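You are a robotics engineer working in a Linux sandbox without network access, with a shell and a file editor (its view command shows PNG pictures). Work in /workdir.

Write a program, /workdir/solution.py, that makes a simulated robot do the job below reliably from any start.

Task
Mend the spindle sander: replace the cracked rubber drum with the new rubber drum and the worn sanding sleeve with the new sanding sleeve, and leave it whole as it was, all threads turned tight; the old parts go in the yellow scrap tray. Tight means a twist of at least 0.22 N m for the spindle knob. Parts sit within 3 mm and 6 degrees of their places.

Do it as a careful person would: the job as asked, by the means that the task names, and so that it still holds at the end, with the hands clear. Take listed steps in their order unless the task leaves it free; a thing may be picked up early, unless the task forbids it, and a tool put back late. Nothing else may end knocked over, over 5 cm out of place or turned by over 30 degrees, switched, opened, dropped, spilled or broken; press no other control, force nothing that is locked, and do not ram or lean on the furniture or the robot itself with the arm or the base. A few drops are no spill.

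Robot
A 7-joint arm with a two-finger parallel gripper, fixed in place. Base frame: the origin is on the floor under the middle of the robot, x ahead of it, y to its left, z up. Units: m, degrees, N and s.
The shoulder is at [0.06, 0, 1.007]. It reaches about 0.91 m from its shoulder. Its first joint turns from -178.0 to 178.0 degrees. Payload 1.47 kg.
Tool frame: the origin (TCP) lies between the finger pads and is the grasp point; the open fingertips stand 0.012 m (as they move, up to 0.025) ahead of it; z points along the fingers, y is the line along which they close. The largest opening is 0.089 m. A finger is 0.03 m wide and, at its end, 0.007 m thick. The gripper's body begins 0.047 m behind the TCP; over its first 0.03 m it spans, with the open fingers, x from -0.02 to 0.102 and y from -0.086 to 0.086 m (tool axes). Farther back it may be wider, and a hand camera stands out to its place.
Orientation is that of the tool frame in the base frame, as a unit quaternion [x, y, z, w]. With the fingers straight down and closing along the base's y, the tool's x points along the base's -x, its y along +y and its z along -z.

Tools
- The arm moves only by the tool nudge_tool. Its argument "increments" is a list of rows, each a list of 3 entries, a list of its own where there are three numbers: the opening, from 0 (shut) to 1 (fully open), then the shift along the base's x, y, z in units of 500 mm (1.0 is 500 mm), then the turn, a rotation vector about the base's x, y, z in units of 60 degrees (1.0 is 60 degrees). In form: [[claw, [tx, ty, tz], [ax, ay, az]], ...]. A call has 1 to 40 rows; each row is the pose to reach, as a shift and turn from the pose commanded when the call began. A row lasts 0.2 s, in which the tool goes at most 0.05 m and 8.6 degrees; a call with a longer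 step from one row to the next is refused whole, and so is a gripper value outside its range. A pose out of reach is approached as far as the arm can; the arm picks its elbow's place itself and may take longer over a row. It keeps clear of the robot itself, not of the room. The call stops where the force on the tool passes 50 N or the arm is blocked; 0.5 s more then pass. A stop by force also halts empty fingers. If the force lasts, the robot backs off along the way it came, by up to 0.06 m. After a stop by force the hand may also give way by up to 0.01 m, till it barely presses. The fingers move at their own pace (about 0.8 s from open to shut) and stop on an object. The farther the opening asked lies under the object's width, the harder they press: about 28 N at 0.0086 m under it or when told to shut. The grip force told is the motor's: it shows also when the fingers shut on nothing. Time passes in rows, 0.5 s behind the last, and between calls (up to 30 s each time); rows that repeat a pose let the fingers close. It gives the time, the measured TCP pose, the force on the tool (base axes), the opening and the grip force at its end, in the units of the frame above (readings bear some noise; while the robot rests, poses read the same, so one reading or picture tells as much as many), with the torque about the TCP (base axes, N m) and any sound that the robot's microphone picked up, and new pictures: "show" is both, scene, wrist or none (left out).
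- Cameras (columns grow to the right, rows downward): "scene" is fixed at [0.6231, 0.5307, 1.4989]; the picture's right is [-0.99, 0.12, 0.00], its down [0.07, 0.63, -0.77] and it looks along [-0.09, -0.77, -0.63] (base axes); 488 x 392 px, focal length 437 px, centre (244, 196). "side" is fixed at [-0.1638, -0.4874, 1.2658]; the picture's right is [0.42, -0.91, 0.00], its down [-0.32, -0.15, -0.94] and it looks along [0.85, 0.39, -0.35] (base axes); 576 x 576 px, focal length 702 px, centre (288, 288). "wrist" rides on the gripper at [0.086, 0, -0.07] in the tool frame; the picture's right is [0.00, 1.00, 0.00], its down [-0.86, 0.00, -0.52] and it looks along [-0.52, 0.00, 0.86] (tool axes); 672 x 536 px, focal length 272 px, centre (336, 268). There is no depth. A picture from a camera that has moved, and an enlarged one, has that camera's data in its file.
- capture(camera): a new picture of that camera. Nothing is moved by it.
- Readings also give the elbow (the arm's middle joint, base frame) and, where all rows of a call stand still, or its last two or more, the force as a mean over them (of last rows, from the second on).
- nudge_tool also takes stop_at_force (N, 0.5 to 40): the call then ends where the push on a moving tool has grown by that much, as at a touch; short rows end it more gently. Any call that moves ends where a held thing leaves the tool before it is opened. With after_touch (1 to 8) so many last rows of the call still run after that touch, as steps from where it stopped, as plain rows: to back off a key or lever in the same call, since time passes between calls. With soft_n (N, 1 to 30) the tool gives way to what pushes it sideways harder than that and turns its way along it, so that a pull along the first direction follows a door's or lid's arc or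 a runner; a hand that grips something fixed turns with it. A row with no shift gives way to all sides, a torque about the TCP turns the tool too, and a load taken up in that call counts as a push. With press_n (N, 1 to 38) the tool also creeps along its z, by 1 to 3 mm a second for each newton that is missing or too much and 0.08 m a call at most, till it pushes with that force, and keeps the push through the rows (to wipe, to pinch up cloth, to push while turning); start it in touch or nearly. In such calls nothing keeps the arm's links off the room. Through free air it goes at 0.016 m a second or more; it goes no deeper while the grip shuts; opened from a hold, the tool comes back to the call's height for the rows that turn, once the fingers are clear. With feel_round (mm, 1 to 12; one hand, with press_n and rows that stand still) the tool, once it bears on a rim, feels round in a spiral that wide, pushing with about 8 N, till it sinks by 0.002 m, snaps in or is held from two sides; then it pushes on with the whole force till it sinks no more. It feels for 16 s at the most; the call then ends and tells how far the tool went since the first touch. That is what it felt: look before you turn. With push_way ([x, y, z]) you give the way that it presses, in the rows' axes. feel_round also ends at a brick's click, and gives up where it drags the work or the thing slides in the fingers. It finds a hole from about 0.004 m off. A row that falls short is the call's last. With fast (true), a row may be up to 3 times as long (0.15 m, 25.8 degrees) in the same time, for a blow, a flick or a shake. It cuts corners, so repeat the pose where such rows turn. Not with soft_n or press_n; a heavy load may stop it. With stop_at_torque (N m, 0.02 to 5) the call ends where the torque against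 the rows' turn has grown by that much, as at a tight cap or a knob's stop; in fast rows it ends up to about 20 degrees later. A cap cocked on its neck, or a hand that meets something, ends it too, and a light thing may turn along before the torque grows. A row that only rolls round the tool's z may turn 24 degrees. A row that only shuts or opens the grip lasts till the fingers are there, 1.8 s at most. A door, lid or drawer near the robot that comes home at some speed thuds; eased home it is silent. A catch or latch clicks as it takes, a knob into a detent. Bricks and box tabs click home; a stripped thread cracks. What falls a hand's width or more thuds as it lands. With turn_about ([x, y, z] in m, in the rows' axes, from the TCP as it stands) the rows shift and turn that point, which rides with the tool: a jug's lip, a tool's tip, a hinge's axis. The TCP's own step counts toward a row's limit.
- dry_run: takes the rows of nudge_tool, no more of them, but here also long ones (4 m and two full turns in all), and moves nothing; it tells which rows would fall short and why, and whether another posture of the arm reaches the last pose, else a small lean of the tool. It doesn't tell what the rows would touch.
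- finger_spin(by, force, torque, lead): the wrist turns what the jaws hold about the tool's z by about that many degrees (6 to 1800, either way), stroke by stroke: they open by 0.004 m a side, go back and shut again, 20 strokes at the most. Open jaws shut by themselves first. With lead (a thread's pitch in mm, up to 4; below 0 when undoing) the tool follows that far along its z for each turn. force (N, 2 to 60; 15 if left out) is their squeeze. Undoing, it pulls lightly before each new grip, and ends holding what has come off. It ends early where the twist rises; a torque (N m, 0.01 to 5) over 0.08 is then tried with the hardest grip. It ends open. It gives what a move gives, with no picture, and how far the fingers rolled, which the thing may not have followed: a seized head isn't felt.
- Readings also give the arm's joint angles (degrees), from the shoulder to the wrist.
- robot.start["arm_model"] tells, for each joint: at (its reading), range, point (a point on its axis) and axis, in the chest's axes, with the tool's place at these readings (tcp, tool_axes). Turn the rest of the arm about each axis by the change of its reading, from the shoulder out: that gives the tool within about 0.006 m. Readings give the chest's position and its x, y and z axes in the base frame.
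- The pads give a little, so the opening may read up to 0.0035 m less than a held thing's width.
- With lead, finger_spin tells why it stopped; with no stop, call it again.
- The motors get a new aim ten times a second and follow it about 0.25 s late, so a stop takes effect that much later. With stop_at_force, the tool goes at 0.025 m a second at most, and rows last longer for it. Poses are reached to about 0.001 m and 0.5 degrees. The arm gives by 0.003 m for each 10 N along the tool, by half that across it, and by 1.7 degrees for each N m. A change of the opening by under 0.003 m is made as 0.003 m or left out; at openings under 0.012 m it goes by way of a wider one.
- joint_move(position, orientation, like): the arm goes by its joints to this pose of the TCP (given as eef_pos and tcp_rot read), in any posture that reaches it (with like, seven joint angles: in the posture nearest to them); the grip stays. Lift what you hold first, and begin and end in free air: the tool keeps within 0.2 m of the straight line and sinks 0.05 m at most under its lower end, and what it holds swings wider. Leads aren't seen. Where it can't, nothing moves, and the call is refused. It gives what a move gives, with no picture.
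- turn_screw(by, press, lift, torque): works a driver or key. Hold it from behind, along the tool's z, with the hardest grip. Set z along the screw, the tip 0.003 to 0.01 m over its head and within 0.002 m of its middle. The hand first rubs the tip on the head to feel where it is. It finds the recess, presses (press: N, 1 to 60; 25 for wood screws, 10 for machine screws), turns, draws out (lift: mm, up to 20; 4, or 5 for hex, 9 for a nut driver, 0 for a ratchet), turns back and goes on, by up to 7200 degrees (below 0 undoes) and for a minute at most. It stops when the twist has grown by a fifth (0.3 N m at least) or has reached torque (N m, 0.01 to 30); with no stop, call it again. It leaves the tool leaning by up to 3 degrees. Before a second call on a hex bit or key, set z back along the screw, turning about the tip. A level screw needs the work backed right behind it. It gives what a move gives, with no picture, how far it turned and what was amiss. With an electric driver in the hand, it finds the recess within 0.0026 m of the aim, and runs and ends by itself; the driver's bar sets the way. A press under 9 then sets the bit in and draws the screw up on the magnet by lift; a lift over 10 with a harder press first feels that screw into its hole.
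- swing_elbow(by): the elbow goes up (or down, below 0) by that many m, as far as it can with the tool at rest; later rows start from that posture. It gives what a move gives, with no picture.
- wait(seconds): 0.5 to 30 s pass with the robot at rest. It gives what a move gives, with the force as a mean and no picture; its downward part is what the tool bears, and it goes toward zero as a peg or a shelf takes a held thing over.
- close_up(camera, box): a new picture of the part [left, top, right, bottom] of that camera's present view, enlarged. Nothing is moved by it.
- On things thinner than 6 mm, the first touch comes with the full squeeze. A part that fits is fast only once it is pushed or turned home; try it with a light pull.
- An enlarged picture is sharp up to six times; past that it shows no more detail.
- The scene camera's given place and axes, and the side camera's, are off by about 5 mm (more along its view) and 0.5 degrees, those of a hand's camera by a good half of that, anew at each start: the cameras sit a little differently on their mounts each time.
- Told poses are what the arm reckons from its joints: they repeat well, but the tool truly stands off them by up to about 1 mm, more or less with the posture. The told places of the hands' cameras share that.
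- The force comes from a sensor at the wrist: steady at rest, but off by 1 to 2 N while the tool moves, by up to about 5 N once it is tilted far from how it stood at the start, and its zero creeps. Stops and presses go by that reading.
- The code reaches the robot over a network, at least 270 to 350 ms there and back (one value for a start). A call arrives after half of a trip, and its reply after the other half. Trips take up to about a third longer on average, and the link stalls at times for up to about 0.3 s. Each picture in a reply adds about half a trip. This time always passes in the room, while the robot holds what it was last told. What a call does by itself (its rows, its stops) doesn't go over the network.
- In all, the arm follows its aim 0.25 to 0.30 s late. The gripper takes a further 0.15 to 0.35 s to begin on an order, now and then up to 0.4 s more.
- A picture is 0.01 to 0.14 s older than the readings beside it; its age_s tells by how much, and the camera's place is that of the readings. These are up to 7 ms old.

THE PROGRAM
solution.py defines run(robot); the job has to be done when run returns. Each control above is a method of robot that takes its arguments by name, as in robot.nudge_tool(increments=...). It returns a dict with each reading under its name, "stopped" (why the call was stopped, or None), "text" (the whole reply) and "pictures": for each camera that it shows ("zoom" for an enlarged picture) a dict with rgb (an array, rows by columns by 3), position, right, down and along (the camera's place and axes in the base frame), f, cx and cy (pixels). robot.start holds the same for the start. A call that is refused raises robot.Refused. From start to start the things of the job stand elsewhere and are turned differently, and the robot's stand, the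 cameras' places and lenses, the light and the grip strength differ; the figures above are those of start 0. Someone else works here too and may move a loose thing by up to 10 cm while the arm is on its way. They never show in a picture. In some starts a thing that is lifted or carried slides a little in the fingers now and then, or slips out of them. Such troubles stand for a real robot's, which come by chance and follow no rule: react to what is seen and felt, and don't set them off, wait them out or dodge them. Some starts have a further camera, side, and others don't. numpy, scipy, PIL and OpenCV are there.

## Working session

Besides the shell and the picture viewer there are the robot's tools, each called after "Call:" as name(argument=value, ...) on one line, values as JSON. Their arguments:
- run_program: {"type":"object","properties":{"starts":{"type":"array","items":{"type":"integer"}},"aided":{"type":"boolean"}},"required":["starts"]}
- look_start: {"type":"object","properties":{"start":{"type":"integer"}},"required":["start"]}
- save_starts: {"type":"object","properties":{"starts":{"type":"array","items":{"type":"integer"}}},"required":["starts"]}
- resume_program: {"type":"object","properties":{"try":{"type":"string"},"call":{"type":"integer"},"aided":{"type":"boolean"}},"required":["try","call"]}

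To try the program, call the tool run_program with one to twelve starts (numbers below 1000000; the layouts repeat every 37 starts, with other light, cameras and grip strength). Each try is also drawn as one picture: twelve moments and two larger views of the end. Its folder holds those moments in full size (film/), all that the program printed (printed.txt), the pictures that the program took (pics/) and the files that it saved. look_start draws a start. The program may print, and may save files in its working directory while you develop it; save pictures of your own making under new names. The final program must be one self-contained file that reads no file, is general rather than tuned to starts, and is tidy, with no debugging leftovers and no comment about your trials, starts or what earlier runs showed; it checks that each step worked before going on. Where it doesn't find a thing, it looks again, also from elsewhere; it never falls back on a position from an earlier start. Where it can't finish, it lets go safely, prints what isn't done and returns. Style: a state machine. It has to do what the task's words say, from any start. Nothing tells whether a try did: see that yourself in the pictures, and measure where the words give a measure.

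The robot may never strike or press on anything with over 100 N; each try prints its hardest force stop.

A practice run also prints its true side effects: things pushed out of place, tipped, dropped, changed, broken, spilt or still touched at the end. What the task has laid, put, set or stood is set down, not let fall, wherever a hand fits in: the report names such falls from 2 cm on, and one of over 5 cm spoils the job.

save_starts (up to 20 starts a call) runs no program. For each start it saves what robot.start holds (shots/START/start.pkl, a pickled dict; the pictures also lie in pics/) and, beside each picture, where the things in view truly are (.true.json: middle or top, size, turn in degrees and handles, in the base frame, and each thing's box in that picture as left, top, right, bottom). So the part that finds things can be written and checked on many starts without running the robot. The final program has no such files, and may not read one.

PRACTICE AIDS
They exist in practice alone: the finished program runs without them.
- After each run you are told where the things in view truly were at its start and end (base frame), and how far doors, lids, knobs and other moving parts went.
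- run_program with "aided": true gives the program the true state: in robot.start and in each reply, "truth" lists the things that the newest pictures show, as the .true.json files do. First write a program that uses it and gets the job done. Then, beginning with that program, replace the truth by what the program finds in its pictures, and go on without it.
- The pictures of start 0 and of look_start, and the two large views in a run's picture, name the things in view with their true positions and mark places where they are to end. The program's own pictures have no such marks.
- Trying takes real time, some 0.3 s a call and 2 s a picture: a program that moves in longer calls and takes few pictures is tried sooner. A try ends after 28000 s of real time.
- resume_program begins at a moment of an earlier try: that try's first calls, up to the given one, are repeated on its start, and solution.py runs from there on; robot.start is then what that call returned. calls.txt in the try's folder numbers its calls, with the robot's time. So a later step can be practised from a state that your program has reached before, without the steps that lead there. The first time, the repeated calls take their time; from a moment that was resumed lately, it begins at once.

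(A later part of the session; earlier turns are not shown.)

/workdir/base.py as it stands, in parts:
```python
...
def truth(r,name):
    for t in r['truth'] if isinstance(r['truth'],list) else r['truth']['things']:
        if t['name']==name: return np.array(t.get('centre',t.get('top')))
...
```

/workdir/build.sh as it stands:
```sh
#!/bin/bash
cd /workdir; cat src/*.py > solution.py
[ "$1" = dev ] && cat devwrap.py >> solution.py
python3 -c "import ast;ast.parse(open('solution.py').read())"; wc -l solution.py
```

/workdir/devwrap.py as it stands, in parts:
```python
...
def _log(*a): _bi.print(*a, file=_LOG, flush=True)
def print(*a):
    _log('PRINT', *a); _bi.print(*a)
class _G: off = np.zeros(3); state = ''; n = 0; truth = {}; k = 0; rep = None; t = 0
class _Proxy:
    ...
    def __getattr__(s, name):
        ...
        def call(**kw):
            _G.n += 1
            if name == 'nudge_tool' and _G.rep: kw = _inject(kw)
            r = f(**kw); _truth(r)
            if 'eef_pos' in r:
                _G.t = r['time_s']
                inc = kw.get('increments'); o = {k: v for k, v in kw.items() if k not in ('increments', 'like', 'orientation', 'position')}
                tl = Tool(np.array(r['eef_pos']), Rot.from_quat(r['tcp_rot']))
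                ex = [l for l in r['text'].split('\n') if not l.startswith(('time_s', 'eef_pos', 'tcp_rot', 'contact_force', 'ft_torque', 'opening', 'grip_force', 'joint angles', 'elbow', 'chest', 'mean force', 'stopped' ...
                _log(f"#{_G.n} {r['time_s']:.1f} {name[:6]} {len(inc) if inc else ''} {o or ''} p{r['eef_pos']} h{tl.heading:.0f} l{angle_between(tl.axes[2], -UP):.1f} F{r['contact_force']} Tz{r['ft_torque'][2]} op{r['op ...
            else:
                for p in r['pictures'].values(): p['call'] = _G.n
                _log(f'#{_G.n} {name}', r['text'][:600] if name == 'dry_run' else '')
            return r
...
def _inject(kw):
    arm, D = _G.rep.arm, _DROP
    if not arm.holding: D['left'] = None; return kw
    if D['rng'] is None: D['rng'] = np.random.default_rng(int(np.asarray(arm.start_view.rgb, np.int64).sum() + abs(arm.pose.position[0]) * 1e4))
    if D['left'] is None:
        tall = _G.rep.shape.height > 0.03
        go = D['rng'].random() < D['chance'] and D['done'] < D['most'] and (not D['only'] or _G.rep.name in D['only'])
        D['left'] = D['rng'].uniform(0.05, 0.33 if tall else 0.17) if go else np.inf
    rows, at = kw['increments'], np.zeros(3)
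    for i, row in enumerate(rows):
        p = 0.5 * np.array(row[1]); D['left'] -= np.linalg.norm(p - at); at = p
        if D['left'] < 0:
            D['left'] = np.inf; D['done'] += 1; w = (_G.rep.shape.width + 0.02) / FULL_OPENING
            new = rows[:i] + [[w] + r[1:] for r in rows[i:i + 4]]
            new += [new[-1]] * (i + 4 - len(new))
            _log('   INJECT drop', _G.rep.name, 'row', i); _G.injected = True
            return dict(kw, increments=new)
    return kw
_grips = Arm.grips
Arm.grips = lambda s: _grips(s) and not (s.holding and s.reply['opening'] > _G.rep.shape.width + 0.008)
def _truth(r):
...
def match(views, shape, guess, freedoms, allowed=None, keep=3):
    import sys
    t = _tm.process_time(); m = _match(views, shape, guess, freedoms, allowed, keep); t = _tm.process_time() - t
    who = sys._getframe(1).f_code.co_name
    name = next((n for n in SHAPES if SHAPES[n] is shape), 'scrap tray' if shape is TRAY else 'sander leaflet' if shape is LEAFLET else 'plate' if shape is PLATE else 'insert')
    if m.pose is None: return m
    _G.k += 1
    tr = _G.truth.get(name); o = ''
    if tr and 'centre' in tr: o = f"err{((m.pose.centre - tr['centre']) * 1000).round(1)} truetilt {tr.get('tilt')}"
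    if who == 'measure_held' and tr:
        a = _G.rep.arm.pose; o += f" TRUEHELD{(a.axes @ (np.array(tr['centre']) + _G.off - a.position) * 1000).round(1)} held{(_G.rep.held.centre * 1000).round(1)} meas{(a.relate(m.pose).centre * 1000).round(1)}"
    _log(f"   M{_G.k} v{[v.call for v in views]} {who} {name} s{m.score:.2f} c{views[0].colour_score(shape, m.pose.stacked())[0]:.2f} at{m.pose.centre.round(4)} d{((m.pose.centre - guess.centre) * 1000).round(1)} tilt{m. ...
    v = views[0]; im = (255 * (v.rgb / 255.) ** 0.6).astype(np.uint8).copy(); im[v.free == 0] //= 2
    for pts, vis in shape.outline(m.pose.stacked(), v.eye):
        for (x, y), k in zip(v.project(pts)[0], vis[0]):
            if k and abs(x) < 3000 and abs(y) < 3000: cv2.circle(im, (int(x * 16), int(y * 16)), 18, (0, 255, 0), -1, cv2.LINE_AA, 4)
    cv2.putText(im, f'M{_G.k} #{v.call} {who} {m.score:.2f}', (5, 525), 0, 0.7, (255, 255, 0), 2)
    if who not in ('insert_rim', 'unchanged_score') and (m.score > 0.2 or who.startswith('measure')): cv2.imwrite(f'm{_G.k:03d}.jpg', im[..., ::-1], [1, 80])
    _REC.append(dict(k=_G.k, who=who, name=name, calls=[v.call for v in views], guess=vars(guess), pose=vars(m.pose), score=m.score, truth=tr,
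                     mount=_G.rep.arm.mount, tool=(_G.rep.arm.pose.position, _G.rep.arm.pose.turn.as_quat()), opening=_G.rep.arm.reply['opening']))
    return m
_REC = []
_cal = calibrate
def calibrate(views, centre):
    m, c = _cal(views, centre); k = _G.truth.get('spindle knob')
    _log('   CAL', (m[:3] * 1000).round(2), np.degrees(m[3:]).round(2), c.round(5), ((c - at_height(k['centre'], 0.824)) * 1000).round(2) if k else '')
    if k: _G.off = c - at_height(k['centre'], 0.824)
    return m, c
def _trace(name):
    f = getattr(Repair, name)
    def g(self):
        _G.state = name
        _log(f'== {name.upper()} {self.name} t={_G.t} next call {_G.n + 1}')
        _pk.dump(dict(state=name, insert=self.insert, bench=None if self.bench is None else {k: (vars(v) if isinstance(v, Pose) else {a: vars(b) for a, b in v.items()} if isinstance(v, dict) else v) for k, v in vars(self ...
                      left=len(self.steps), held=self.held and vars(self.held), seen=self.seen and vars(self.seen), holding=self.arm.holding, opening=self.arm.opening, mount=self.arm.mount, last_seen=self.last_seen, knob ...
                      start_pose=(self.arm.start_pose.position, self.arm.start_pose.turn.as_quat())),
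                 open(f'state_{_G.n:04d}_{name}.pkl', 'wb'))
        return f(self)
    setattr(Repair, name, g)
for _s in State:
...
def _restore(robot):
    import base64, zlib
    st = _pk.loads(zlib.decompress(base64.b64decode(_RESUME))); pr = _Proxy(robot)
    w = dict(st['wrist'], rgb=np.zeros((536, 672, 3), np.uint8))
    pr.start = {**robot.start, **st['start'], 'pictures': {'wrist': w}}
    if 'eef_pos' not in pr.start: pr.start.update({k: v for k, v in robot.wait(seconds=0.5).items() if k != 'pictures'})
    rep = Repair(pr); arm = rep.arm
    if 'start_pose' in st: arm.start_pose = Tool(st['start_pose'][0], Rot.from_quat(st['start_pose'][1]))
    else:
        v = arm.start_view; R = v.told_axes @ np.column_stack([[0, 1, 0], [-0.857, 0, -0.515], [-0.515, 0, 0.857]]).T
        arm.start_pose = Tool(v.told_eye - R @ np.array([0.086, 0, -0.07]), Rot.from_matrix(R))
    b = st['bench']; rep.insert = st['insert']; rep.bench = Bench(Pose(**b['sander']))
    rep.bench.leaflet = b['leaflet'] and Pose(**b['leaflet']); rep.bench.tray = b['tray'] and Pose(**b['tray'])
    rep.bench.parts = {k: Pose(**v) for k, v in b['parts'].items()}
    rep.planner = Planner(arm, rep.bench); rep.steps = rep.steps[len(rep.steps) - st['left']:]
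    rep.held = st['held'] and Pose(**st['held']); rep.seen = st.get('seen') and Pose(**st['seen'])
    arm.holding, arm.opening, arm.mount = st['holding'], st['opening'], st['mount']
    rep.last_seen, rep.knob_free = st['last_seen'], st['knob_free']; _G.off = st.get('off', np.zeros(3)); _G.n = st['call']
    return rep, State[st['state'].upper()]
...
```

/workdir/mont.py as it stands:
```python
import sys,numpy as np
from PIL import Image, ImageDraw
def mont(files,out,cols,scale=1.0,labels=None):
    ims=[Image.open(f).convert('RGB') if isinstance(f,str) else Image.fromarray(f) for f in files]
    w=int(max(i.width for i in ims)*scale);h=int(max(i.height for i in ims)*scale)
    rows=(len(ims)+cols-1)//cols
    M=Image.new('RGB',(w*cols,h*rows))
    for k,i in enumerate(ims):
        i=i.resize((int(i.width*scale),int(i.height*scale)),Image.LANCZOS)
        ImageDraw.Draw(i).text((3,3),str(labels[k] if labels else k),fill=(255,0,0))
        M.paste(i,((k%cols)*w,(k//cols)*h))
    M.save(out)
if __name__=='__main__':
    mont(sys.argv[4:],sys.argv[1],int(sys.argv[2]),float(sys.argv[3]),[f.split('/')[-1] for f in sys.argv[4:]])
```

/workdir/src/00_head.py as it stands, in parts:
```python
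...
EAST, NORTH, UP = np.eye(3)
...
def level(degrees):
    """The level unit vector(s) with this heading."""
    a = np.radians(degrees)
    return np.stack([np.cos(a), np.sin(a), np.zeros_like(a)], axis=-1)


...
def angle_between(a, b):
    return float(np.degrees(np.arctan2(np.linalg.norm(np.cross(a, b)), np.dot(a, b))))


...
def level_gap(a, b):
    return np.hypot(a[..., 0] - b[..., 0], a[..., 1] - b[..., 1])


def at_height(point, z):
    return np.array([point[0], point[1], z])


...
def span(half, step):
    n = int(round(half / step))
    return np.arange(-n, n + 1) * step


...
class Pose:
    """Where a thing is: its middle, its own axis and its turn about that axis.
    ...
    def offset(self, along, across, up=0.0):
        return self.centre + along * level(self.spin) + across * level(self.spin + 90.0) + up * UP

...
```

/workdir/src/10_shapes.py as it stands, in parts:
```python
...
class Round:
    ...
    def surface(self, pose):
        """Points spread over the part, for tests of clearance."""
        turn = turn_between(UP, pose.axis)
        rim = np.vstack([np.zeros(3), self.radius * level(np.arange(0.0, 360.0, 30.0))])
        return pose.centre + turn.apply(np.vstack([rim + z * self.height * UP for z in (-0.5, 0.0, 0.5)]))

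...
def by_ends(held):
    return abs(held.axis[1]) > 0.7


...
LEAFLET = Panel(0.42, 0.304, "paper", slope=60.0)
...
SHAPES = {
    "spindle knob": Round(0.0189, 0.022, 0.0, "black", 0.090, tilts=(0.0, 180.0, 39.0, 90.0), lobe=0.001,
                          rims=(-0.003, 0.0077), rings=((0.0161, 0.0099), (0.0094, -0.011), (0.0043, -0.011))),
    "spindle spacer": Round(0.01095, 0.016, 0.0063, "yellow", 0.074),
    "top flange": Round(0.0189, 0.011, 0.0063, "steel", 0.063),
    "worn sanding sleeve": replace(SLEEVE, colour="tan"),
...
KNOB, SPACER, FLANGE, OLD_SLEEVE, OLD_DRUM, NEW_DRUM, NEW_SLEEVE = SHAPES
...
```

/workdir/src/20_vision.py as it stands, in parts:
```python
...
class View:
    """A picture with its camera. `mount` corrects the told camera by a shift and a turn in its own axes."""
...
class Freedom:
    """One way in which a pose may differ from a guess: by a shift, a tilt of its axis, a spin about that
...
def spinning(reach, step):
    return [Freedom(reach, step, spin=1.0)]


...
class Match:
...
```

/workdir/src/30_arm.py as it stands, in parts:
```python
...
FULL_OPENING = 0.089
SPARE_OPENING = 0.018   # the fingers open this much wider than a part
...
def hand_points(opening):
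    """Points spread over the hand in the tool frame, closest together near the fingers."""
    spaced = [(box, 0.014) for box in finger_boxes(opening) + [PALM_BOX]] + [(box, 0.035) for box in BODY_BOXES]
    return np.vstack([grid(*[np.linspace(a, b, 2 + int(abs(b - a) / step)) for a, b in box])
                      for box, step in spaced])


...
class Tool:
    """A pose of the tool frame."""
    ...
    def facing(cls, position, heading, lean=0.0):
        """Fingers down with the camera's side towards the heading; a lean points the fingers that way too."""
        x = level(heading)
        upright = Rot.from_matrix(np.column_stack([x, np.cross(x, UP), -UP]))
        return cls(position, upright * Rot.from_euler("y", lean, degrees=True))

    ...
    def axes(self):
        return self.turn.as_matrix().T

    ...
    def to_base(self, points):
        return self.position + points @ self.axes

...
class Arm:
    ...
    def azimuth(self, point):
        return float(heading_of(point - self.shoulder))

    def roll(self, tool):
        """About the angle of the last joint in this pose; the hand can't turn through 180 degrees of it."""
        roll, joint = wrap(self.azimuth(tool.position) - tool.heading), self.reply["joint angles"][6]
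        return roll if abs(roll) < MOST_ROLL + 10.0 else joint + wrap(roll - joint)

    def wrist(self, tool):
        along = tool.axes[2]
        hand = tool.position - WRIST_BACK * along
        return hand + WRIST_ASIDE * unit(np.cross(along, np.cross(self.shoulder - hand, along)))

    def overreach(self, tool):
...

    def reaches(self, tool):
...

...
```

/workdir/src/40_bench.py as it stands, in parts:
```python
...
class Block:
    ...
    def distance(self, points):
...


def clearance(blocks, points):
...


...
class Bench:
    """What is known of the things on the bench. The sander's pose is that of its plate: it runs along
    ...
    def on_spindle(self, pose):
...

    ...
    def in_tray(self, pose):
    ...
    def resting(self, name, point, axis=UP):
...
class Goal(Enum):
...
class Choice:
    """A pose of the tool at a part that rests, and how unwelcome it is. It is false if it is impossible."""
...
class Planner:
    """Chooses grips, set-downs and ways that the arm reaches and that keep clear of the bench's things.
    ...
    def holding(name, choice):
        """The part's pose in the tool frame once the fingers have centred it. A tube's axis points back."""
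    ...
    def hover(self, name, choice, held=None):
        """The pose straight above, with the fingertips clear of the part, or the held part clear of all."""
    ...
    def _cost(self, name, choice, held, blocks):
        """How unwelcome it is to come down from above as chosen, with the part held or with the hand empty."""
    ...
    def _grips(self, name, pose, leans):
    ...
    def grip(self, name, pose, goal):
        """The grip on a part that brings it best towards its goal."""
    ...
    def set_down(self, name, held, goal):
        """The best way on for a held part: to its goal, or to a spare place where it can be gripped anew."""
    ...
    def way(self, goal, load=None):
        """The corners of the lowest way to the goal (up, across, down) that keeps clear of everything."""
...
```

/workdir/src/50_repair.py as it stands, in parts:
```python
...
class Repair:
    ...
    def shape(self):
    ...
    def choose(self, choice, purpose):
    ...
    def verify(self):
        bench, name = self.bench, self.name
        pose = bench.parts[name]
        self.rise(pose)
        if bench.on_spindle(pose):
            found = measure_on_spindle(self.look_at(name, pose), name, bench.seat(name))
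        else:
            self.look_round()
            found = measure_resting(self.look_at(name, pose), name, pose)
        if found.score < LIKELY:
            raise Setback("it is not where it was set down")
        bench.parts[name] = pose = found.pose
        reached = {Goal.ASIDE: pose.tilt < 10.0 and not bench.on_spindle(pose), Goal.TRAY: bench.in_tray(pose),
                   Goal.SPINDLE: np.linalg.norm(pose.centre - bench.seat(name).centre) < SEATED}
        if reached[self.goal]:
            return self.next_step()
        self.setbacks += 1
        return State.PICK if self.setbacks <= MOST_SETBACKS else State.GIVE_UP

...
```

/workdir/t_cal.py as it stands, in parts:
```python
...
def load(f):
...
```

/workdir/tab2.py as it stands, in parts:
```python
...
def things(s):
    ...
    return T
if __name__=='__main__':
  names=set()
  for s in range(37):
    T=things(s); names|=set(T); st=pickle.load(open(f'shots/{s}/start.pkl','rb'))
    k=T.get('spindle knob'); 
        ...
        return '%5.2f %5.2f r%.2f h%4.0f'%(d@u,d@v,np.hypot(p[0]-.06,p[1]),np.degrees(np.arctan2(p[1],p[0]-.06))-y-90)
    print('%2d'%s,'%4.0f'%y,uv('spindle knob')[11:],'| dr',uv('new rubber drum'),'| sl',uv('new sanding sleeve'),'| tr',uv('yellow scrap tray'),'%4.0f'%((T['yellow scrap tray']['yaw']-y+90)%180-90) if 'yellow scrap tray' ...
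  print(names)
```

```bash
cd /workdir && python3 - <<'EOF'
s=open('devwrap.py').read()
s=s.replace("""                for p in r['pictures'].values(): p['call'] = _G.n
                _log(f'#{_G.n} {name}', r['text'][:600] if name == 'dry_run' else '')""",
"""                for p in (r.get('pictures') or {}).values(): p['call'] = _G.n
                _log(f'#{_G.n} {name}', r['text'][:160].replace('\\n', ' ') if name == 'dry_run' else '')""")
s=s.replace("""    name = next((n for n in SHAPES if SHAPES[n] is shape),""","""    name = next((n for n in SHAPES if SHAPES[n] is getattr(shape, 'shape', shape)),""")
s=s.replace("""last_seen=self.last_seen, knob_free=self.knob_free, off=_G.off,""","""last_seen=self.last_seen, false_leads=self.false_leads, inspected=self.inspected, steps=[(n, g.name) for n, g in self.steps], off=_G.off,""")
s=s.replace("""    rep.planner = Planner(arm, rep.bench); rep.steps = rep.steps[len(rep.steps) - st['left']:]""","""    rep.planner = Planner(arm, rep.bench); rep.steps = [(n, Goal[g]) for n, g in st['steps']]""")
s=s.replace("""rep.last_seen, rep.knob_free = st['last_seen'], st['knob_free'];""","""rep.last_seen, rep.false_leads, rep.inspected = st['last_seen'], st['false_leads'], st['inspected'];""")
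s=s.replace("""w = (_G.rep.shape.width + 0.02) / FULL_OPENING""","""w = min(1.0, (_G.rep.shape.span(_G.rep.held) + 0.02) / FULL_OPENING)""")
s=s.replace("""s.reply['opening'] > _G.rep.shape.width + 0.008)""","""s.reply['opening'] > _G.rep.shape.span(_G.rep.held) + 0.008)""")
s=s.replace("""_REC = []
""","""_REC = []
_sightings = sightings
def sightings(view, bench, name, near, reach, tilts):
    t = _tm.process_time(); f = _sightings(view, bench, name, near, reach, tilts); t = _tm.process_time() - t
    tr = _G.truth.get(name)
    _log(f"   SIGHT v{view.call} {name}", [(round(m.score, 2), m.pose.centre.round(3).tolist(), round(m.pose.tilt)) for m in f[:4]], 'true', tr and (tr.get('centre'), tr.get('tilt')), f'{t:.1f}s')
    return f
def _timed(name):
    f = getattr(Planner, name); depth = [0]
    def g(self, *a, **k):
        t = _tm.process_time(); _G.depth = getattr(_G, 'depth', 0) + 1
        try: c = f(self, *a, **k)
        finally: _G.depth -= 1
        if not _G.depth: _log(f"   PLAN {name} cost{c.cost:.2f}", c and f"at{c.pose.centre.round(3)} tilt{c.pose.tilt:.0f} roll{self.arm.roll(c.tool):.0f} lean{angle_between(c.tool.axes[2], -UP) * np.sign(c.tool.axes[0][2] + 1e-6):.0f}", f'{_tm.process_time() - t:.1f}s')
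        return c
    setattr(Planner, name, g)
_timed('grip'); _timed('set_down')
""")
open('devwrap.py','w').write(s)
EOF
cat > t_plan.py <<'EOF'
# offline check of the planner on all layouts with a kinematic stand-in for the arm
from dev import *
from tab2 import things
import time,sys
class R:
    Refused=KeyError
    def dry_run(increments): return {'text':''}
def setup(s):
    T=things(s); R.start=pickle.load(open(f'shots/{s}/start.pkl','rb')); rep=Repair(R); arm=rep.arm
    k=T['spindle knob']; b=rep.bench=Bench(Pose(at_height(k['centre'],.824),spin=k['yaw'])); pl=rep.planner=Planner(arm,b)
    b.tray=Pose(at_height(T['yellow scrap tray']['top'],.77),spin=T['yellow scrap tray']['yaw'])
    f=f'shots/{s}/leaf.pkl'
    if not os.path.exists(f):
        best=Match()
        for c in ('side','scene','wrist'):
            v=View(R.start['pictures'][c]); sd=b.sander
            m=match([v],LEAFLET,Pose(sd.offset(0,.18,.048),spin=sd.spin),[Freedom(.3,.008,shift=level(sd.spin)),Freedom(.08,.008,shift=level(sd.spin+90))]+spinning(14,2),keep=4); best=max(best,m)
        pickle.dump(vars(best.pose),open(f,'wb'))
    b.leaflet=Pose(**pickle.load(open(f,'rb')))
    for n in (NEW_DRUM,NEW_SLEEVE): b.parts[n]=b.resting(n,np.array(T[n]['centre']))
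    az=arm.azimuth(b.sander.centre); arm.pose=arm.aim=Tool.facing(b.sander.offset(0,-.05,.25),az+90); arm.reply=dict(arm.reply); arm.reply['joint angles']=[0]*7
    return rep
def step(rep,always=False):
    arm,b,pl=rep.arm,rep.bench,rep.planner; o=''
    def go(t,load=None):
        w=pl.way(t,load); arm.pose=arm.aim=t
    def lean(t): return angle_between(t.axes[2],-UP)*np.sign(t.axes[0][2]+1e-6)
    n=rep.name; p=b.parts[n]; t=time.time(); c=rep.choose(pl.grip(n,p,rep.goal),'grip'); t1=time.time()-t
    go(pl.hover(n,c)); rep.held=pl.holding(n,c); b.parts.pop(n); arm.opening=rep.shape.span(rep.held)-rep.shape.squeeze
    arm.pose=arm.aim=c.tool; arm.pose=arm.aim=pl.hover(n,Choice(0,rep.carried,c.tool),rep.held); over=arm.overreach(arm.pose)
    t=time.time(); d=rep.choose(pl.set_down(n,rep.held,rep.goal),'set down'); t2=time.time()-t
    go(pl.hover(n,d,rep.held),rep.shape.surface(rep.held)); tg=b.parts[n]=d.pose; arm.opening=rep.shape.span(rep.held)+SPARE_OPENING; arm.pose=arm.aim=pl.hover(n,d)
    e=tg.centre-b.sander.centre
    if always or abs(lean(c.tool))>1 or c.cost>.5 or over>0 or max(t1,t2)>1.5: o+=f' | {n[:8]} r{arm.roll(c.tool):.0f} l{lean(c.tool):.0f}{"E" if by_ends(rep.held) else ""}>l{lean(d.tool):.0f} t{tg.tilt:.0f} c{c.cost:.2f},{d.cost:.2f} {t1:.1f}s'+(f' o{over:.3f}' if over>0 else '')
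    if rep.goal is Goal.ASIDE or not(b.on_spindle(tg) or b.in_tray(tg)): o+=f' ({e@level(b.sander.spin):.2f},{e@level(b.sander.spin+90):.2f})'
    if (rep.goal is Goal.ASIDE and tg.tilt<10) or b.on_spindle(tg) or b.in_tray(tg): rep.steps.pop(0)
    return o
if __name__=='__main__':
  for s in ([int(a) for a in sys.argv[1:]] or range(37)):
    rep=setup(s); o=f'{s:2d}'; t0=time.time()
    try:
      for i in range(20):
        if rep.steps: o+=step(rep)
    except Setback as e: o+=f' FAIL {rep.name} {e}'
    print(o,f'{time.time()-t0:.1f}s',flush=True)
EOF
cat dev.py; ./build.sh; export OMP_NUM_THREADS=1; timeout 550 python3 t_plan.py 0 1 2
```

```text
import glob,pickle,json,numpy as np,cv2
def source(): return ''.join(open(f).read() for f in sorted(glob.glob('/workdir/src/*.py')))
open('/workdir/core.py','w').write(source())
from core import *
from mont import mont
def loadp(f):
    d=pickle.load(open(f,'rb')); return list(d['pictures'].values())[0],d
def loadpng(f):
    p=json.load(open(f[:-4]+'.json')); p['rgb']=cv2.imread(f)[...,::-1].copy(); return p
def tru(d,n):
    for t in d['truth']:
        if t['name']==n: return t
def draw(view,shape,pose,im=None,gamma=0.6,col=(0,255,0)):
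    if im is None: im=(255*(view.rgb/255.)**gamma).astype(np.uint8).copy()
    for pts,vis in shape.outline(pose.stacked(),view.eye):
        for (u,v),k in zip(view.project(pts)[0],vis[0]):
            if k and abs(u)<3000 and abs(v)<3000: cv2.circle(im,(int(round(u*16)),int(round(v*16))),16,col,-1,cv2.LINE_AA,4)
    return im
import re
def picmap(d):
    calls=[int(m.group(1)) for l in open(d+'/log.txt') if (m:=re.match(r'#(\d+) (capture|close_up)',l))]
    files=[f for f in sorted(glob.glob(d+'/pics/*.png'),key=lambda f:int(f.split('/')[-1].split('_')[0])) if not f.split('/')[-1].startswith('000')]
    return dict(zip(calls,files))
def recs(pattern,name=None,who=None):
    for d in sorted(glob.glob(pattern)):
        try: rec=pickle.load(open(d+'/rec.pkl','rb'))
        except FileNotFoundError: continue
        pm=picmap(d)
        for r in rec:
            if (name is None or r['name']==name) and (who is None or r['who'] in who) and r['calls'][0] in pm:
                r['dir']=d; r['files']=[pm[c] for c in r['calls']]
                yield r
def viewof(r,i=0):
    v=View(loadpng(r['files'][i]),r['mount'])
    if 'wrist' in r['files'][i] and i==0 and len(r['files'])==1:
        tool=toolof(r)
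        for box in finger_boxes(r['opening'])+[PALM_BOX]: v.hide(tool.to_base(grid(*box)))
    return v
def toolof(r): return Tool(r['tool'][0],Rot.from_quat(r['tool'][1]))
def crop(v,p,rad,im=None,size=520):
    c=v.project(p.centre); s=int(rad/v.pixel_size(p.centre))
    if im is None: im=(255*(v.rgb/255.)**0.7).astype(np.uint8)
    x,y=int(c[0]),int(c[1]); return cv2.resize(im[max(y-s,0):y+s,max(x-s,0):x+s],(size,size),interpolation=cv2.INTER_CUBIC)
1696 solution.pyTraceback (most recent call last):
  File "/workdir/t_plan.py", line 40, in <module>
    rep=setup(s); o=f'{s:2d}'; t0=time.time()
  File "/workdir/t_plan.py", line 13, in setup
    if not os.path.exists(f):
           ^^
NameError: name 'os' is not defined. Did you mean: 's'? Or did you forget to import 'os'?
```

```bash
cd /workdir && sed -i 's/^import time,sys/import time,sys,os/' t_plan.py; export OMP_NUM_THREADS=1; timeout 550 python3 t_plan.py 0 1 2
```

```text
 0 (0.06,-0.05) (-0.06,-0.05) (0.06,0.05) 3.3s
 1 (0.06,-0.05) (-0.06,-0.05) (0.06,0.05) FAIL new sanding sleeve there is no room to grip 2.5s
 2 (0.06,-0.05) (-0.06,-0.05) (0.06,0.05) 3.4s
```

```bash
cd /workdir && export OMP_NUM_THREADS=1; timeout 550 python3 t_plan.py
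```

```text
 0 (0.06,-0.05) (-0.06,-0.05) (0.06,0.05) 3.3s
 1 (0.06,-0.05) (-0.06,-0.05) (0.06,0.05) FAIL new sanding sleeve there is no room to grip 2.6s
 2 (0.06,-0.05) (-0.06,-0.05) (0.06,0.05) 3.4s
 3 (0.06,-0.05) (-0.06,-0.05) (0.06,0.05) 3.0s
 4 (0.06,-0.05) (-0.06,-0.05) (0.06,0.05) 3.2s
 5 (0.06,-0.05) (-0.06,-0.05) (0.06,0.05) 3.9s
 6 (0.06,-0.05) (-0.06,-0.05) (0.06,0.05) 3.2s
 7 (0.06,-0.05) (-0.06,-0.05) (0.06,0.05) 3.4s
 8 (0.06,-0.05) (-0.06,-0.05) (0.06,0.05) 3.5s
 9 (0.06,-0.05) (-0.06,-0.05) (0.06,0.05) 3.7s
10 (-0.06,-0.05) (0.06,0.05) (-0.06,0.05) 4.7s
11 (0.06,-0.05) (-0.06,-0.05) (0.06,0.05) | cracked  r-90 l12>l12 t0 c0.40,0.04 1.3s 4.5s
12 (0.06,-0.05) (-0.06,-0.05) (0.06,0.05) 3.6s
13 (0.06,-0.05) (-0.06,-0.05) (0.06,0.05) 3.5s
14 (0.06,-0.05) (-0.06,-0.05) (-0.06,0.05) 2.9s
15 (0.06,-0.05) (-0.06,-0.05) (0.06,0.05) 4.0s
16 (0.06,-0.05) (-0.06,-0.05) (0.06,0.05) 4.0s
17 (0.06,-0.05) (-0.06,-0.05) (0.06,0.05) 3.3s
18 (-0.06,-0.05) (0.06,0.05) (-0.06,0.05) 3.7s
19 (-0.06,-0.05) (0.06,0.05) (0.00,-0.15) 3.7s
20 (0.06,-0.05) (-0.06,-0.05) (0.06,0.05) | new sand r-30 l36>l36 t0 c2.53,2.00 2.5s (0.18,0.06) 6.4s
21 (0.06,-0.05) (-0.06,-0.05) (0.06,0.05) 3.3s
22 (0.06,-0.05) (-0.06,-0.05) (0.06,0.05) 3.4s
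23 (0.06,-0.05) (-0.06,-0.05) (0.06,0.05) 3.6s
24 (0.06,-0.05) (-0.06,-0.05) (0.06,0.05) 3.3s
25 (0.06,-0.05) (-0.06,-0.05) (0.06,0.05) 3.6s
26 (0.06,-0.05) (-0.06,-0.05) (0.06,0.05) 3.3s
27 (0.06,-0.05) (-0.06,-0.05) (0.06,0.05) | new rubb r-60 l12>l12 t0 c2.55,2.00 6.6s (0.18,0.06) | new rubb r-60 l0>l0 t0 c0.01,0.01 0.1s o0.005 10.5s
28 (0.06,-0.05) (-0.06,-0.05) (0.06,0.05) | new rubb r120 l-24>l-24 t0 c2.51,2.00 5.3s (0.18,0.06) 8.9s
29 (0.06,-0.05) (-0.06,-0.05) (0.06,0.05) 3.3s
30 (0.06,-0.05) (-0.06,-0.05) (0.06,0.05) 3.0s
31 (0.06,-0.05) (-0.06,-0.05) (0.06,0.05) 3.0s
32 (0.06,-0.05) (-0.06,-0.05) (0.06,0.05) | new sand r-15 l20>l20 t0 c2.45,2.00 4.1s (0.18,0.06) 8.6s
33 (0.06,-0.05) (-0.06,-0.05) (0.06,0.05) 3.2s
34 (-0.06,-0.05) (0.06,0.05) (-0.06,0.05) | worn san r-75 l12>l12 t0 c0.38,0.02 1.4s | cracked  r-15 l28>l28 t0 c0.45,0.01 2.8s | new rubb r30 l0>l0 t0 c0.87,0.02 0.5s 8.3s
35 (0.06,-0.05) (-0.06,-0.05) (0.06,0.05) | cracked  r-90 l12>l12 t0 c0.41,0.05 1.6s 5.0s
36 (0.06,-0.05) (-0.06,-0.05) (0.06,0.05) 3.4s
```

```bash
cd /workdir && export OMP_NUM_THREADS=1; cat > t_p2.py <<'EOF'
from t_plan import *
for s,n in ((1,NEW_SLEEVE),(20,NEW_SLEEVE),(27,NEW_DRUM),(28,NEW_DRUM),(32,NEW_SLEEVE),(34,NEW_DRUM)):
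    rep=setup(s)
    while rep.name!=n: step(rep)
    b,pl,arm=rep.bench,rep.planner,rep.arm; p=b.parts[n]; e=p.centre-b.sander.centre; l=b.leaflet.centre-b.sander.centre
    print(s,n,'uv',round(e@level(b.sander.spin),3),round(e@level(b.sander.spin+90),3),'leaf',round(l@level(b.sander.spin),3),round(l@level(b.sander.spin+90),3),'dist',level_gap(p.centre,arm.shoulder).round(3))
    blocks=b.blocks([n])
    for c in pl._grips(n,p,[0.0,12.0]):
        ab=pl.hover(n,c); hand=c.tool.to_base(hand_points(SHAPES[n].width+SPARE_OPENING))
        d=[k.distance(np.vstack([hand,hand+ab.position-c.tool.position])).min() for k in blocks]
        if arm.reaches(c.tool) and min(d)>0.0: print('   ',round(arm.roll(c.tool)),round(c.cost,2),arm.reaches(ab),'wrist',clearance(blocks,arm.wrist(c.tool)).round(3),np.argmin(np.array(d)/[k.room for k in blocks]),np.round(d[1:5],3),round(pl._cost(n,c,None,blocks),2))
EOF
python3 t_p2.py
```

```text
1 new sanding sleeve uv 0.12 0.158 leaf -0.116 0.167 dist 0.747
20 new sanding sleeve uv 0.144 0.193 leaf -0.141 0.195 dist 0.826
27 new rubber drum uv 0.185 0.085 leaf -0.063 0.199 dist 0.727
    60 0.36 True wrist 0.165 4 [0.054 0.047 0.17  0.033] 0.06
    45 0.36 True wrist 0.168 4 [0.049 0.04  0.169 0.035] 0.05
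    30 0.36 True wrist 0.174 4 [0.038 0.028 0.155 0.036] 0.05
    15 0.36 True wrist 0.183 4 [0.025 0.019 0.147 0.035] 0.04
    0 0.36 True wrist 0.192 4 [0.026 0.02  0.145 0.039] 0.04
    -15 0.36 True wrist 0.203 4 [0.031 0.021 0.145 0.036] 0.03
    -30 0.36 True wrist 0.212 4 [0.032 0.022 0.146 0.037] 0.02
    -45 0.36 True wrist 0.221 4 [0.038 0.025 0.153 0.037] 0.02
    -60 0.36 True wrist 0.23 4 [0.048 0.032 0.165 0.047] 0.01
28 new rubber drum uv 0.17 0.211 leaf -0.109 0.178 dist 0.743
    0 0.36 True wrist 0.171 4 [0.092 0.091 0.021 0.001] inf
    -15 0.36 True wrist 0.175 4 [0.089 0.088 0.019 0.001] inf
    -30 0.36 True wrist 0.177 4 [0.082 0.076 0.023 0.006] 0.61
32 new sanding sleeve uv 0.195 0.205 leaf -0.124 0.218 dist 0.788
34 new rubber drum uv 0.056 -0.105 leaf -0.066 0.193 dist 0.493
    30 0.0 True wrist 0.225 2 [0.009 0.003 0.319 0.164] 0.83
    30 0.36 True wrist 0.25 2 [0.008 0.002 0.337 0.189] 0.7
```

```bash
cd /workdir && export OMP_NUM_THREADS=1; cat > t_p2.py <<'EOF'
from t_plan import *
for s,n in ((1,NEW_SLEEVE),):
    rep=setup(s)
    while rep.name!=n: step(rep)
    b,pl,arm=rep.bench,rep.planner,rep.arm; p=b.parts[n]; e=p.centre-b.sander.centre; l=b.leaflet.centre-b.sander.centre
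    print(s,n,'uv',round(e@level(b.sander.spin),3),round(e@level(b.sander.spin+90),3),'leaf',round(l@level(b.sander.spin),3),round(l@level(b.sander.spin+90),3),'dist',level_gap(p.centre,arm.shoulder).round(3), b.leaflet.spin-b.sander.spin)
    blocks=b.blocks([n])
    for c in pl._grips(n,p,pl.LEANS):
        ab=pl.hover(n,c); hand=c.tool.to_base(hand_points(SHAPES[n].width+SPARE_OPENING))
        d=[k.distance(np.vstack([hand,hand+ab.position-c.tool.position])).min() for k in blocks]
        if arm.reaches(c.tool): print('   ',round(arm.roll(c.tool)),round(c.cost,2),arm.reaches(ab),'wrist',clearance(blocks,arm.wrist(c.tool)).round(3),np.argmin(np.array(d)/[k.room for k in blocks]),np.round(d[1:5],3),round(pl._cost(n,c,None,blocks),2))
EOF
python3 t_p2.py | head -70; grep -n "PICK new sanding" -A14 runs/016_start1/log.txt | cut -c1-200 | head -40
```

```text
1 new sanding sleeve uv 0.12 0.158 leaf -0.116 0.167 dist 0.747 0.8314206267143049
    45 0.36 False wrist 0.134 4 [0.04  0.031 0.094 0.   ] inf
    30 0.36 True wrist 0.133 4 [0.048 0.042 0.081 0.   ] inf
    15 0.36 True wrist 0.136 4 [0.051 0.05  0.074 0.   ] inf
    0 0.36 True wrist 0.142 4 [0.049 0.052 0.072 0.   ] inf
    -15 0.36 True wrist 0.151 4 [0.04  0.045 0.072 0.   ] inf
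    -30 0.36 True wrist 0.162 4 [0.028 0.032 0.073 0.   ] inf
    -45 0.36 False wrist 0.173 4 [0.016 0.023 0.081 0.   ] inf
    60 0.4 True wrist 0.112 4 [0.02  0.016 0.098 0.   ] inf
    45 0.4 True wrist 0.104 4 [0.031 0.025 0.103 0.   ] inf
    30 0.4 True wrist 0.104 4 [0.039 0.035 0.092 0.   ] inf
    15 0.4 True wrist 0.111 4 [0.04  0.041 0.086 0.   ] inf
    0 0.4 True wrist 0.122 4 [0.04  0.043 0.086 0.   ] inf
    -15 0.4 True wrist 0.137 4 [0.032 0.038 0.086 0.   ] inf
    -30 0.4 True wrist 0.154 4 [0.022 0.025 0.086 0.   ] inf
    -45 0.4 True wrist 0.173 4 [0.011 0.018 0.092 0.   ] inf
    -60 0.4 True wrist 0.192 4 [0.013 0.015 0.102 0.   ] inf
    60 0.44 True wrist 0.087 4 [0.012 0.01  0.1   0.   ] inf
    45 0.44 True wrist 0.076 4 [0.023 0.019 0.11  0.   ] inf
    30 0.44 True wrist 0.078 4 [0.027 0.026 0.104 0.   ] inf
    15 0.44 True wrist 0.09 4 [0.027 0.032 0.1   0.   ] inf
    0 0.44 True wrist 0.108 4 [0.027 0.035 0.101 0.   ] inf
    -15 0.44 True wrist 0.128 4 [0.024 0.029 0.101 0.   ] inf
    -30 0.44 True wrist 0.151 4 [0.014 0.019 0.1   0.   ] inf
    -45 0.44 True wrist 0.176 4 [0.007 0.012 0.104 0.   ] inf
    -60 0.44 True wrist 0.2 4 [0.011 0.01  0.111 0.   ] inf
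    60 0.48 True wrist 0.065 4 [0.006 0.005 0.103 0.   ] inf
    45 0.48 True wrist 0.052 4 [0.012 0.013 0.114 0.   ] inf
    30 0.48 True wrist 0.06 4 [0.012 0.017 0.117 0.   ] inf
    15 0.48 True wrist 0.081 4 [0.012 0.024 0.115 0.   ] inf
    0 0.48 True wrist 0.103 4 [0.012 0.026 0.117 0.   ] inf
    -15 0.48 True wrist 0.117 4 [0.015 0.021 0.117 0.   ] inf
    -30 0.48 True wrist 0.136 4 [0.007 0.014 0.115 0.   ] inf
    -45 0.48 True wrist 0.163 4 [0.003 0.006 0.117 0.   ] inf
    -60 0.48 True wrist 0.194 4 [0.012 0.005 0.115 0.   ] inf
    61 0.52 True wrist 0.048 2 [0.002 0.    0.105 0.   ] inf
    45 0.52 True wrist 0.032 1 [0.    0.006 0.118 0.   ] inf
    30 0.52 True wrist 0.055 1 [0.    0.009 0.126 0.   ] inf
    15 0.52 True wrist 0.084 1 [0.    0.011 0.131 0.   ] inf
    0 0.52 True wrist 0.079 1 [0.    0.011 0.134 0.   ] inf
    -15 0.52 True wrist 0.09 4 [0.004 0.011 0.134 0.   ] inf
    -30 0.52 True wrist 0.116 4 [0.002 0.006 0.131 0.   ] inf
    -45 0.52 True wrist 0.15 2 [0.002 0.    0.126 0.   ] inf
    -61 0.52 True wrist 0.188 2 [0.011 0.    0.119 0.   ] inf
    61 0.57 True wrist 0.046 1 [0.    0.    0.108 0.   ] inf
    46 0.57 True wrist 0.032 1 [0.    0.    0.123 0.   ] inf
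    30 0.57 True wrist 0.062 1 [0.    0.    0.126 0.   ] inf
    15 0.57 True wrist 0.048 1 [0.    0.    0.131 0.   ] inf
    0 0.57 True wrist 0.042 1 [0.    0.    0.139 0.   ] inf
    -15 0.57 True wrist 0.057 1 [0.    0.002 0.139 0.   ] inf
    -30 0.57 True wrist 0.092 1 [0.    0.    0.132 0.   ] inf
    -46 0.57 True wrist 0.136 2 [0.002 0.    0.126 0.   ] inf
    -61 0.57 True wrist 0.181 4 [0.012 0.001 0.123 0.   ] inf
    61 0.61 True wrist 0.054 1 [0.   0.   0.11 0.  ] inf
    46 0.61 True wrist 0.036 1 [0.    0.    0.124 0.   ] inf
    30 0.61 True wrist 0.051 1 [0.    0.    0.127 0.   ] inf
    15 0.61 True wrist 0.037 1 [0.    0.    0.132 0.   ] inf
    0 0.61 True wrist 0.032 1 [0.   0.   0.14 0.  ] inf
    -15 0.61 True wrist 0.042 1 [0.   0.   0.14 0.  ] inf
    -30 0.61 True wrist 0.082 1 [0.    0.    0.132 0.   ] inf
    -46 0.61 True wrist 0.129 2 [0.002 0.    0.127 0.   ] inf
    -61 0.61 True wrist 0.174 2 [0.012 0.    0.124 0.   ] inf
    135 0.36 False wrist 0.173 4 [0.016 0.023 0.114 0.   ] inf
    -135 0.36 False wrist 0.134 4 [0.015 0.029 0.102 0.   ] inf
    135 0.42 True wrist 0.174 4 [0.009 0.015 0.122 0.   ] inf
    120 0.42 True wrist 0.196 4 [0.011 0.013 0.109 0.   ] inf
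    -120 0.42 True wrist 0.099 4 [0.013 0.012 0.099 0.   ] inf
    -135 0.42 True wrist 0.09 1 [0.    0.003 0.108 0.   ] inf
    135 0.47 True wrist 0.165 4 [0.003 0.006 0.126 0.   ] inf
    120 0.47 True wrist 0.195 4 [0.012 0.006 0.114 0.   ] inf
```

```bash
cd /workdir && grep -n "leaflet" runs/016_start1/log.txt | head -3 | cut -c1-220; ls shots/1/pics; sed -n '/class Planner/,/def way/p' old/src_016/40_bench.py
```

```text
48:   M16 v[2, 7, 29] find_leaflet sander leaflet s0.32 c0.99 at[ 0.6992 -0.4145  0.8722] d[ 88.7 113.6   0. ] tilt0.0 dt0.0 spin-134 err[-15.8  12.5  -0.8] truetilt 0 1.1s
000_scene.json
000_scene.png
000_scene.true.json
000_side.json
000_side.png
000_side.true.json
000_wrist.json
000_wrist.png
000_wrist.true.json
class Planner:
    """Chooses grips, set-downs and ways that the arm reaches and that keep clear of the bench's things."""

    HEADINGS = np.arange(-135.0, 136.0, 15.0)   # from straight away from the robot
    LEANS = (0.0, 12.0, 20.0, 28.0, 36.0, 44.0)
    TRAVEL_ROOM = 0.012

    def __init__(self, arm, bench):
        self.arm, self.bench = arm, bench

    @staticmethod
    def grip_on(name, pose, heading, lean):
        """The tool's pose with its pads on an upright part."""
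        shape, tool = SHAPES[name], Tool.facing(pose.centre, heading, lean)
        corner = (FINGERTIP - PAD) * np.cos(np.radians(lean)) + FINGER_WIDTH / 2 * abs(np.sin(np.radians(lean)))
        height = max(shape.grip_height + FINGERTIP - PAD, 0.003 + corner) - shape.height / 2
        return tool.moved(height * UP - PAD * tool.axes[2])

    @staticmethod
    def bringing(held, target, heading):
        """The tool's pose that stands the held part upright at the target."""
        tool = Tool.facing(target.centre, heading, np.degrees(np.arctan2(held.axis[0], -held.axis[2])))
        return tool.moved(-held.centre @ tool.axes)

    def hover(self, name, pose, tool):
        """The pose straight above, with the fingertips clear of the part and of the spindle."""
        top = pose.centre[2] + SHAPES[name].underside(pose.axis)
        if self.bench.on_spindle(pose):
            top = max(top, self.bench.stud_top)
        return tool.raised_to(top + 0.012 + FINGERTIP + FINGER_WIDTH / 2 * abs(tool.axes[0][2]))

    def _cost(self, name, pose, tool, blocks):
        """How unwelcome it is to come down from above to this pose at a part."""
        above = self.hover(name, pose, tool)
        if not (self.arm.reaches(tool) and self.arm.reaches(above)):
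            return np.inf
        hand = hand_points(SHAPES[name].width + SPARE_OPENING)
        column = [tool.raised_to(z) for z in np.linspace(tool.position[2], above.position[2], 3)]
        eye = above.to_base(np.array([0.086, 0.0, -0.07]))
        hidden = not self.bench.in_sight(eye, pose.centre[None])[0]
        return (crowding(blocks, np.vstack([each.to_base(hand) for each in column])) + 0.3 * hidden
                + 0.0004 * abs(self.arm.roll(tool) - self.arm.roll(self.arm.pose)))

    def _best(self, name, options):
        """The cheapest of the options (pose, tool, extra cost), or None if none is possible."""
        blocks = self.bench.blocks(without=[name])
        costs = [self._cost(name, pose, tool, blocks) + extra for pose, tool, extra in options]
        return options[int(np.argmin(costs))][:2] if min(costs, default=np.inf) < np.inf else None

    def _headings(self, pose):
        azimuth = self.arm.azimuth(pose.centre)
        return azimuth + (np.array([-90.0, 90.0]) if self.bench.on_spindle(pose) else self.HEADINGS)

    def grip(self, name, pose, leans=LEANS):
        """The best grip on a part, or None. The knob is taken across two of its flats."""
        options = []
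        for lean in leans:
            headings = self.arm.azimuth(pose.centre) + self.HEADINGS if lean else self._headings(pose)
            if SHAPES[name].lobe and not self.bench.on_spindle(pose):
                headings = pose.spin + np.arange(0.0, 360.0, 60.0)
            options += [(pose, self.grip_on(name, pose, heading, lean), 0.3 * bool(lean) + 0.005 * lean)
                        for heading in headings]
        best = self._best(name, options)

    def set_down(self, name, held, targets, extras=None):
        """The best of the targets for the held part with the tool's pose there, or None."""
        return self._best(name, [(target, self.bringing(held, target, heading), extra)
                                 for target, extra in zip(targets, extras or [0.0] * len(targets))
                                 for heading in self._headings(target)])

    def into_tray(self, name, held):
        places = [point for point in self.bench.tray_places() if self.bench.free_for(name, point, 0.045)]
        return self.set_down(name, held, [self.bench.standing(name, point) for point in places],
                             [2.0 * level_gap(point, self.bench.tray.centre) for point in places])

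    def aside(self, name, held):
        """A near spare place from which the part can be taken again with the hand upright."""
        bench = self.bench
        targets = [bench.standing(name, point) for point in bench.spare_places()
                   if bench.free_for(name, point, 0.08)
                   and not (bench.tray and bench.over(bench.tray, TRAY, point, -0.04))]
        targets = [target for target in targets if self.grip(name, target, leans=[0.0])]
        return self.set_down(name, held, targets, [3.0 * level_gap(target.centre, self.arm.pose.position)
                                                   + level_gap(target.centre, self.arm.shoulder) for target in targets])

    def way(self, goal, load=None):
```

```bash
cd /workdir && python3 - <<'EOF'
import json,pickle,glob
print(pickle.load(open('shots/1/leaf.pkl','rb')))
for c in ('scene','side','wrist'):
    for t in json.load(open(f'shots/1/pics/000_{c}.true.json')) if isinstance(json.load(open(f'shots/1/pics/000_{c}.true.json')),list) else json.load(open(f'shots/1/pics/000_{c}.true.json'))['things']:
        if 'leaf' in t['name'] or 'new' in t['name']: print(c,t)
EOF
grep -l "new sanding" runs/*_start1/log.txt; grep -n "PRINT" runs/016_start1/log.txt | head -30; ls runs/016_start1/pics | head -20
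```

```text
{'centre': array([ 0.6840068 , -0.43640966,  0.872     ]), 'axis': array([0., 0., 1.]), 'spin': np.float64(-134.1685793732857)}
scene {'name': 'new rubber drum', 'centre': [0.276, -0.36, 0.77], 'size': [0.032, 0.032, 0.06], 'yaw': 118.0, 'tilt': 0, 'foot_top_z': [0.74, 0.8], 'box': [265, 323, 284, 356]}
scene {'name': 'new sanding sleeve', 'centre': [0.511, -0.596, 0.77], 'size': [0.036, 0.036, 0.059], 'yaw': -87.0, 'tilt': 0, 'foot_top_z': [0.74, 0.799], 'box': [382, 234, 406, 265]}
side {'name': 'new rubber drum', 'centre': [0.276, -0.36, 0.77], 'size': [0.032, 0.032, 0.06], 'yaw': 118.0, 'tilt': 0, 'foot_top_z': [0.74, 0.8], 'box': [340, 336, 360, 376]}
side {'name': 'new sanding sleeve', 'centre': [0.511, -0.596, 0.77], 'size': [0.036, 0.036, 0.059], 'yaw': -87.0, 'tilt': 0, 'foot_top_z': [0.74, 0.799], 'box': [165, 316, 179, 338]}
wrist {'name': 'new rubber drum', 'centre': [0.276, -0.36, 0.77], 'size': [0.032, 0.032, 0.06], 'yaw': 118.0, 'tilt': 0, 'foot_top_z': [0.74, 0.8], 'box': [92, 69, 141, 96]}
wrist {'name': 'new sanding sleeve', 'centre': [0.511, -0.596, 0.77], 'size': [0.036, 0.036, 0.059], 'yaw': -87.0, 'tilt': 0, 'foot_top_z': [0.74, 0.799], 'box': [23, 215, 67, 243]}
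runs/015_start1/log.txt
runs/016_start1/log.txt
96:PRINT The spindle knob is set aside.
114:PRINT PLACE, spindle spacer: it slipped out of the fingers
153:PRINT PICK, spindle spacer: it is no longer where it was
172:PRINT PICK, spindle spacer: it is no longer where it was
185:PRINT PICK, spindle spacer: there is no room to grip it
210:PRINT PICK, spindle spacer: it is no longer where it was
229:PRINT PICK, spindle spacer: it is no longer where it was
248:PRINT PICK, spindle spacer: it is no longer where it was
292:PRINT PICK, spindle spacer: it is not between the fingers
311:PRINT PICK, spindle spacer: it is no longer where it was
313:PRINT Not done: the spindle spacer is not set aside.
314:PRINT Not done: the top flange is not set aside.
315:PRINT Not done: the worn sanding sleeve is not put in the scrap tray.
316:PRINT Not done: the cracked rubber drum is not put in the scrap tray.
317:PRINT Not done: the new rubber drum is not fitted on the spindle.
318:PRINT Not done: the new sanding sleeve is not fitted on the spindle.
319:PRINT Not done: the top flange is not fitted on the spindle.
320:PRINT Not done: the spindle spacer is not fitted on the spindle.
321:PRINT Not done: the spindle knob is not fitted on the spindle.
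000_scene.json
000_scene.png
000_side.json
000_side.png
000_wrist.json
000_wrist.png
002_wrist.json
002_wrist.png
003_zoom.json
003_zoom.png
007_zoom.json
007_zoom.png
008_wrist.json
008_wrist.png
012_zoom.json
012_zoom.png
015_zoom.json
015_zoom.png
019_zoom.json
019_zoom.png
```

View /workdir/shots/1/pics/000_side.png

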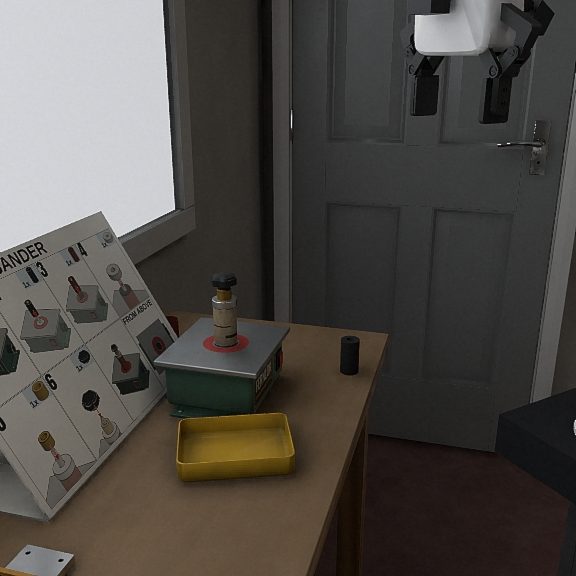

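```bash
cd /workdir && export OMP_NUM_THREADS=1; python3 - <<'EOF'
import glob,pickle,re,numpy as np
got={}
for d in sorted(glob.glob('runs/01[5-9]_start*')):
    s=int(d.split('start')[1])%37
    fs=sorted(glob.glob(d+'/state_*_pick.pkl'))
    if fs:
        b=pickle.load(open(fs[0],'rb'))['bench']
        if b['leaflet']:
            old=pickle.load(open(f'shots/{s}/leaf.pkl','rb'))
            if s not in got: print(s,((old['centre']-b['leaflet']['centre'])*1000).round())
            got[s]=b['leaflet']
for s,l in got.items(): pickle.dump(l,open(f'shots/{s}/leaf.pkl','wb'))
EOF
python3 t_plan.py 1 20 27 28 32 34; ./build.sh dev
```

```text
0 [ 3. -2. -1.]
1 [-16. -22.  -0.]
20 [ -1. -13.   0.]
34 [10. -8. -0.]
10 [-3. -1. -0.]
11 [12.  1. -0.]
12 [-7. -9. -0.]
2 [-14.  -3.   1.]
3 [-9. 19. -0.]
4 [-0.  0. -0.]
5 [ -5. -18.   0.]
6 [-7.  3. -1.]
7 [ 1.  1. -0.]
9 [21.  4. -0.]
13 [-1.  1.  0.]
14 [33.  2.  1.]
15 [ -7. -34.  -1.]
16 [ 1. 21. -1.]
17 [ 3. -5. -1.]
18 [-20. -15.  -0.]
19 [16. -4.  0.]
21 [-1. 24. -0.]
22 [-1. -0. -1.]
24 [ -2. -11.  -1.]
25 [ -0. -24.  -0.]
26 [ 6. -5. -2.]
 1 (0.06,-0.05) (-0.06,-0.05) (0.06,0.05) | new sand r120 l-24>l-24 t0 c2.67,2.00 1.7s (0.18,0.06) 4.3s
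20 (0.06,-0.05) (-0.06,-0.05) (0.06,0.05) | new sand r-30 l36>l36 t0 c2.53,2.00 2.0s (0.18,0.06) 5.2s
27 (0.06,-0.05) (-0.06,-0.05) (0.06,0.05) | new rubb r-60 l12>l12 t0 c2.55,2.00 5.3s (0.18,0.06) | new rubb r-60 l0>l0 t0 c0.01,0.01 0.1s o0.005 8.4s
28 (0.06,-0.05) (-0.06,-0.05) (0.06,0.05) | new rubb r120 l-24>l-24 t0 c2.51,2.00 5.1s (0.18,0.06) 8.3s
32 (0.06,-0.05) (-0.06,-0.05) (0.06,0.05) | new sand r-15 l20>l20 t0 c2.45,2.00 4.0s (0.18,0.06) 8.6s
34 (-0.06,-0.05) (0.06,0.05) (-0.06,0.05) | worn san r-75 l12>l12 t0 c0.38,0.02 1.3s | cracked  r-15 l28>l28 t0 c0.45,0.01 2.8s | new rubb r30 l0>l0 t0 c0.87,0.02 0.5s 8.1s
1842 solution.py
```

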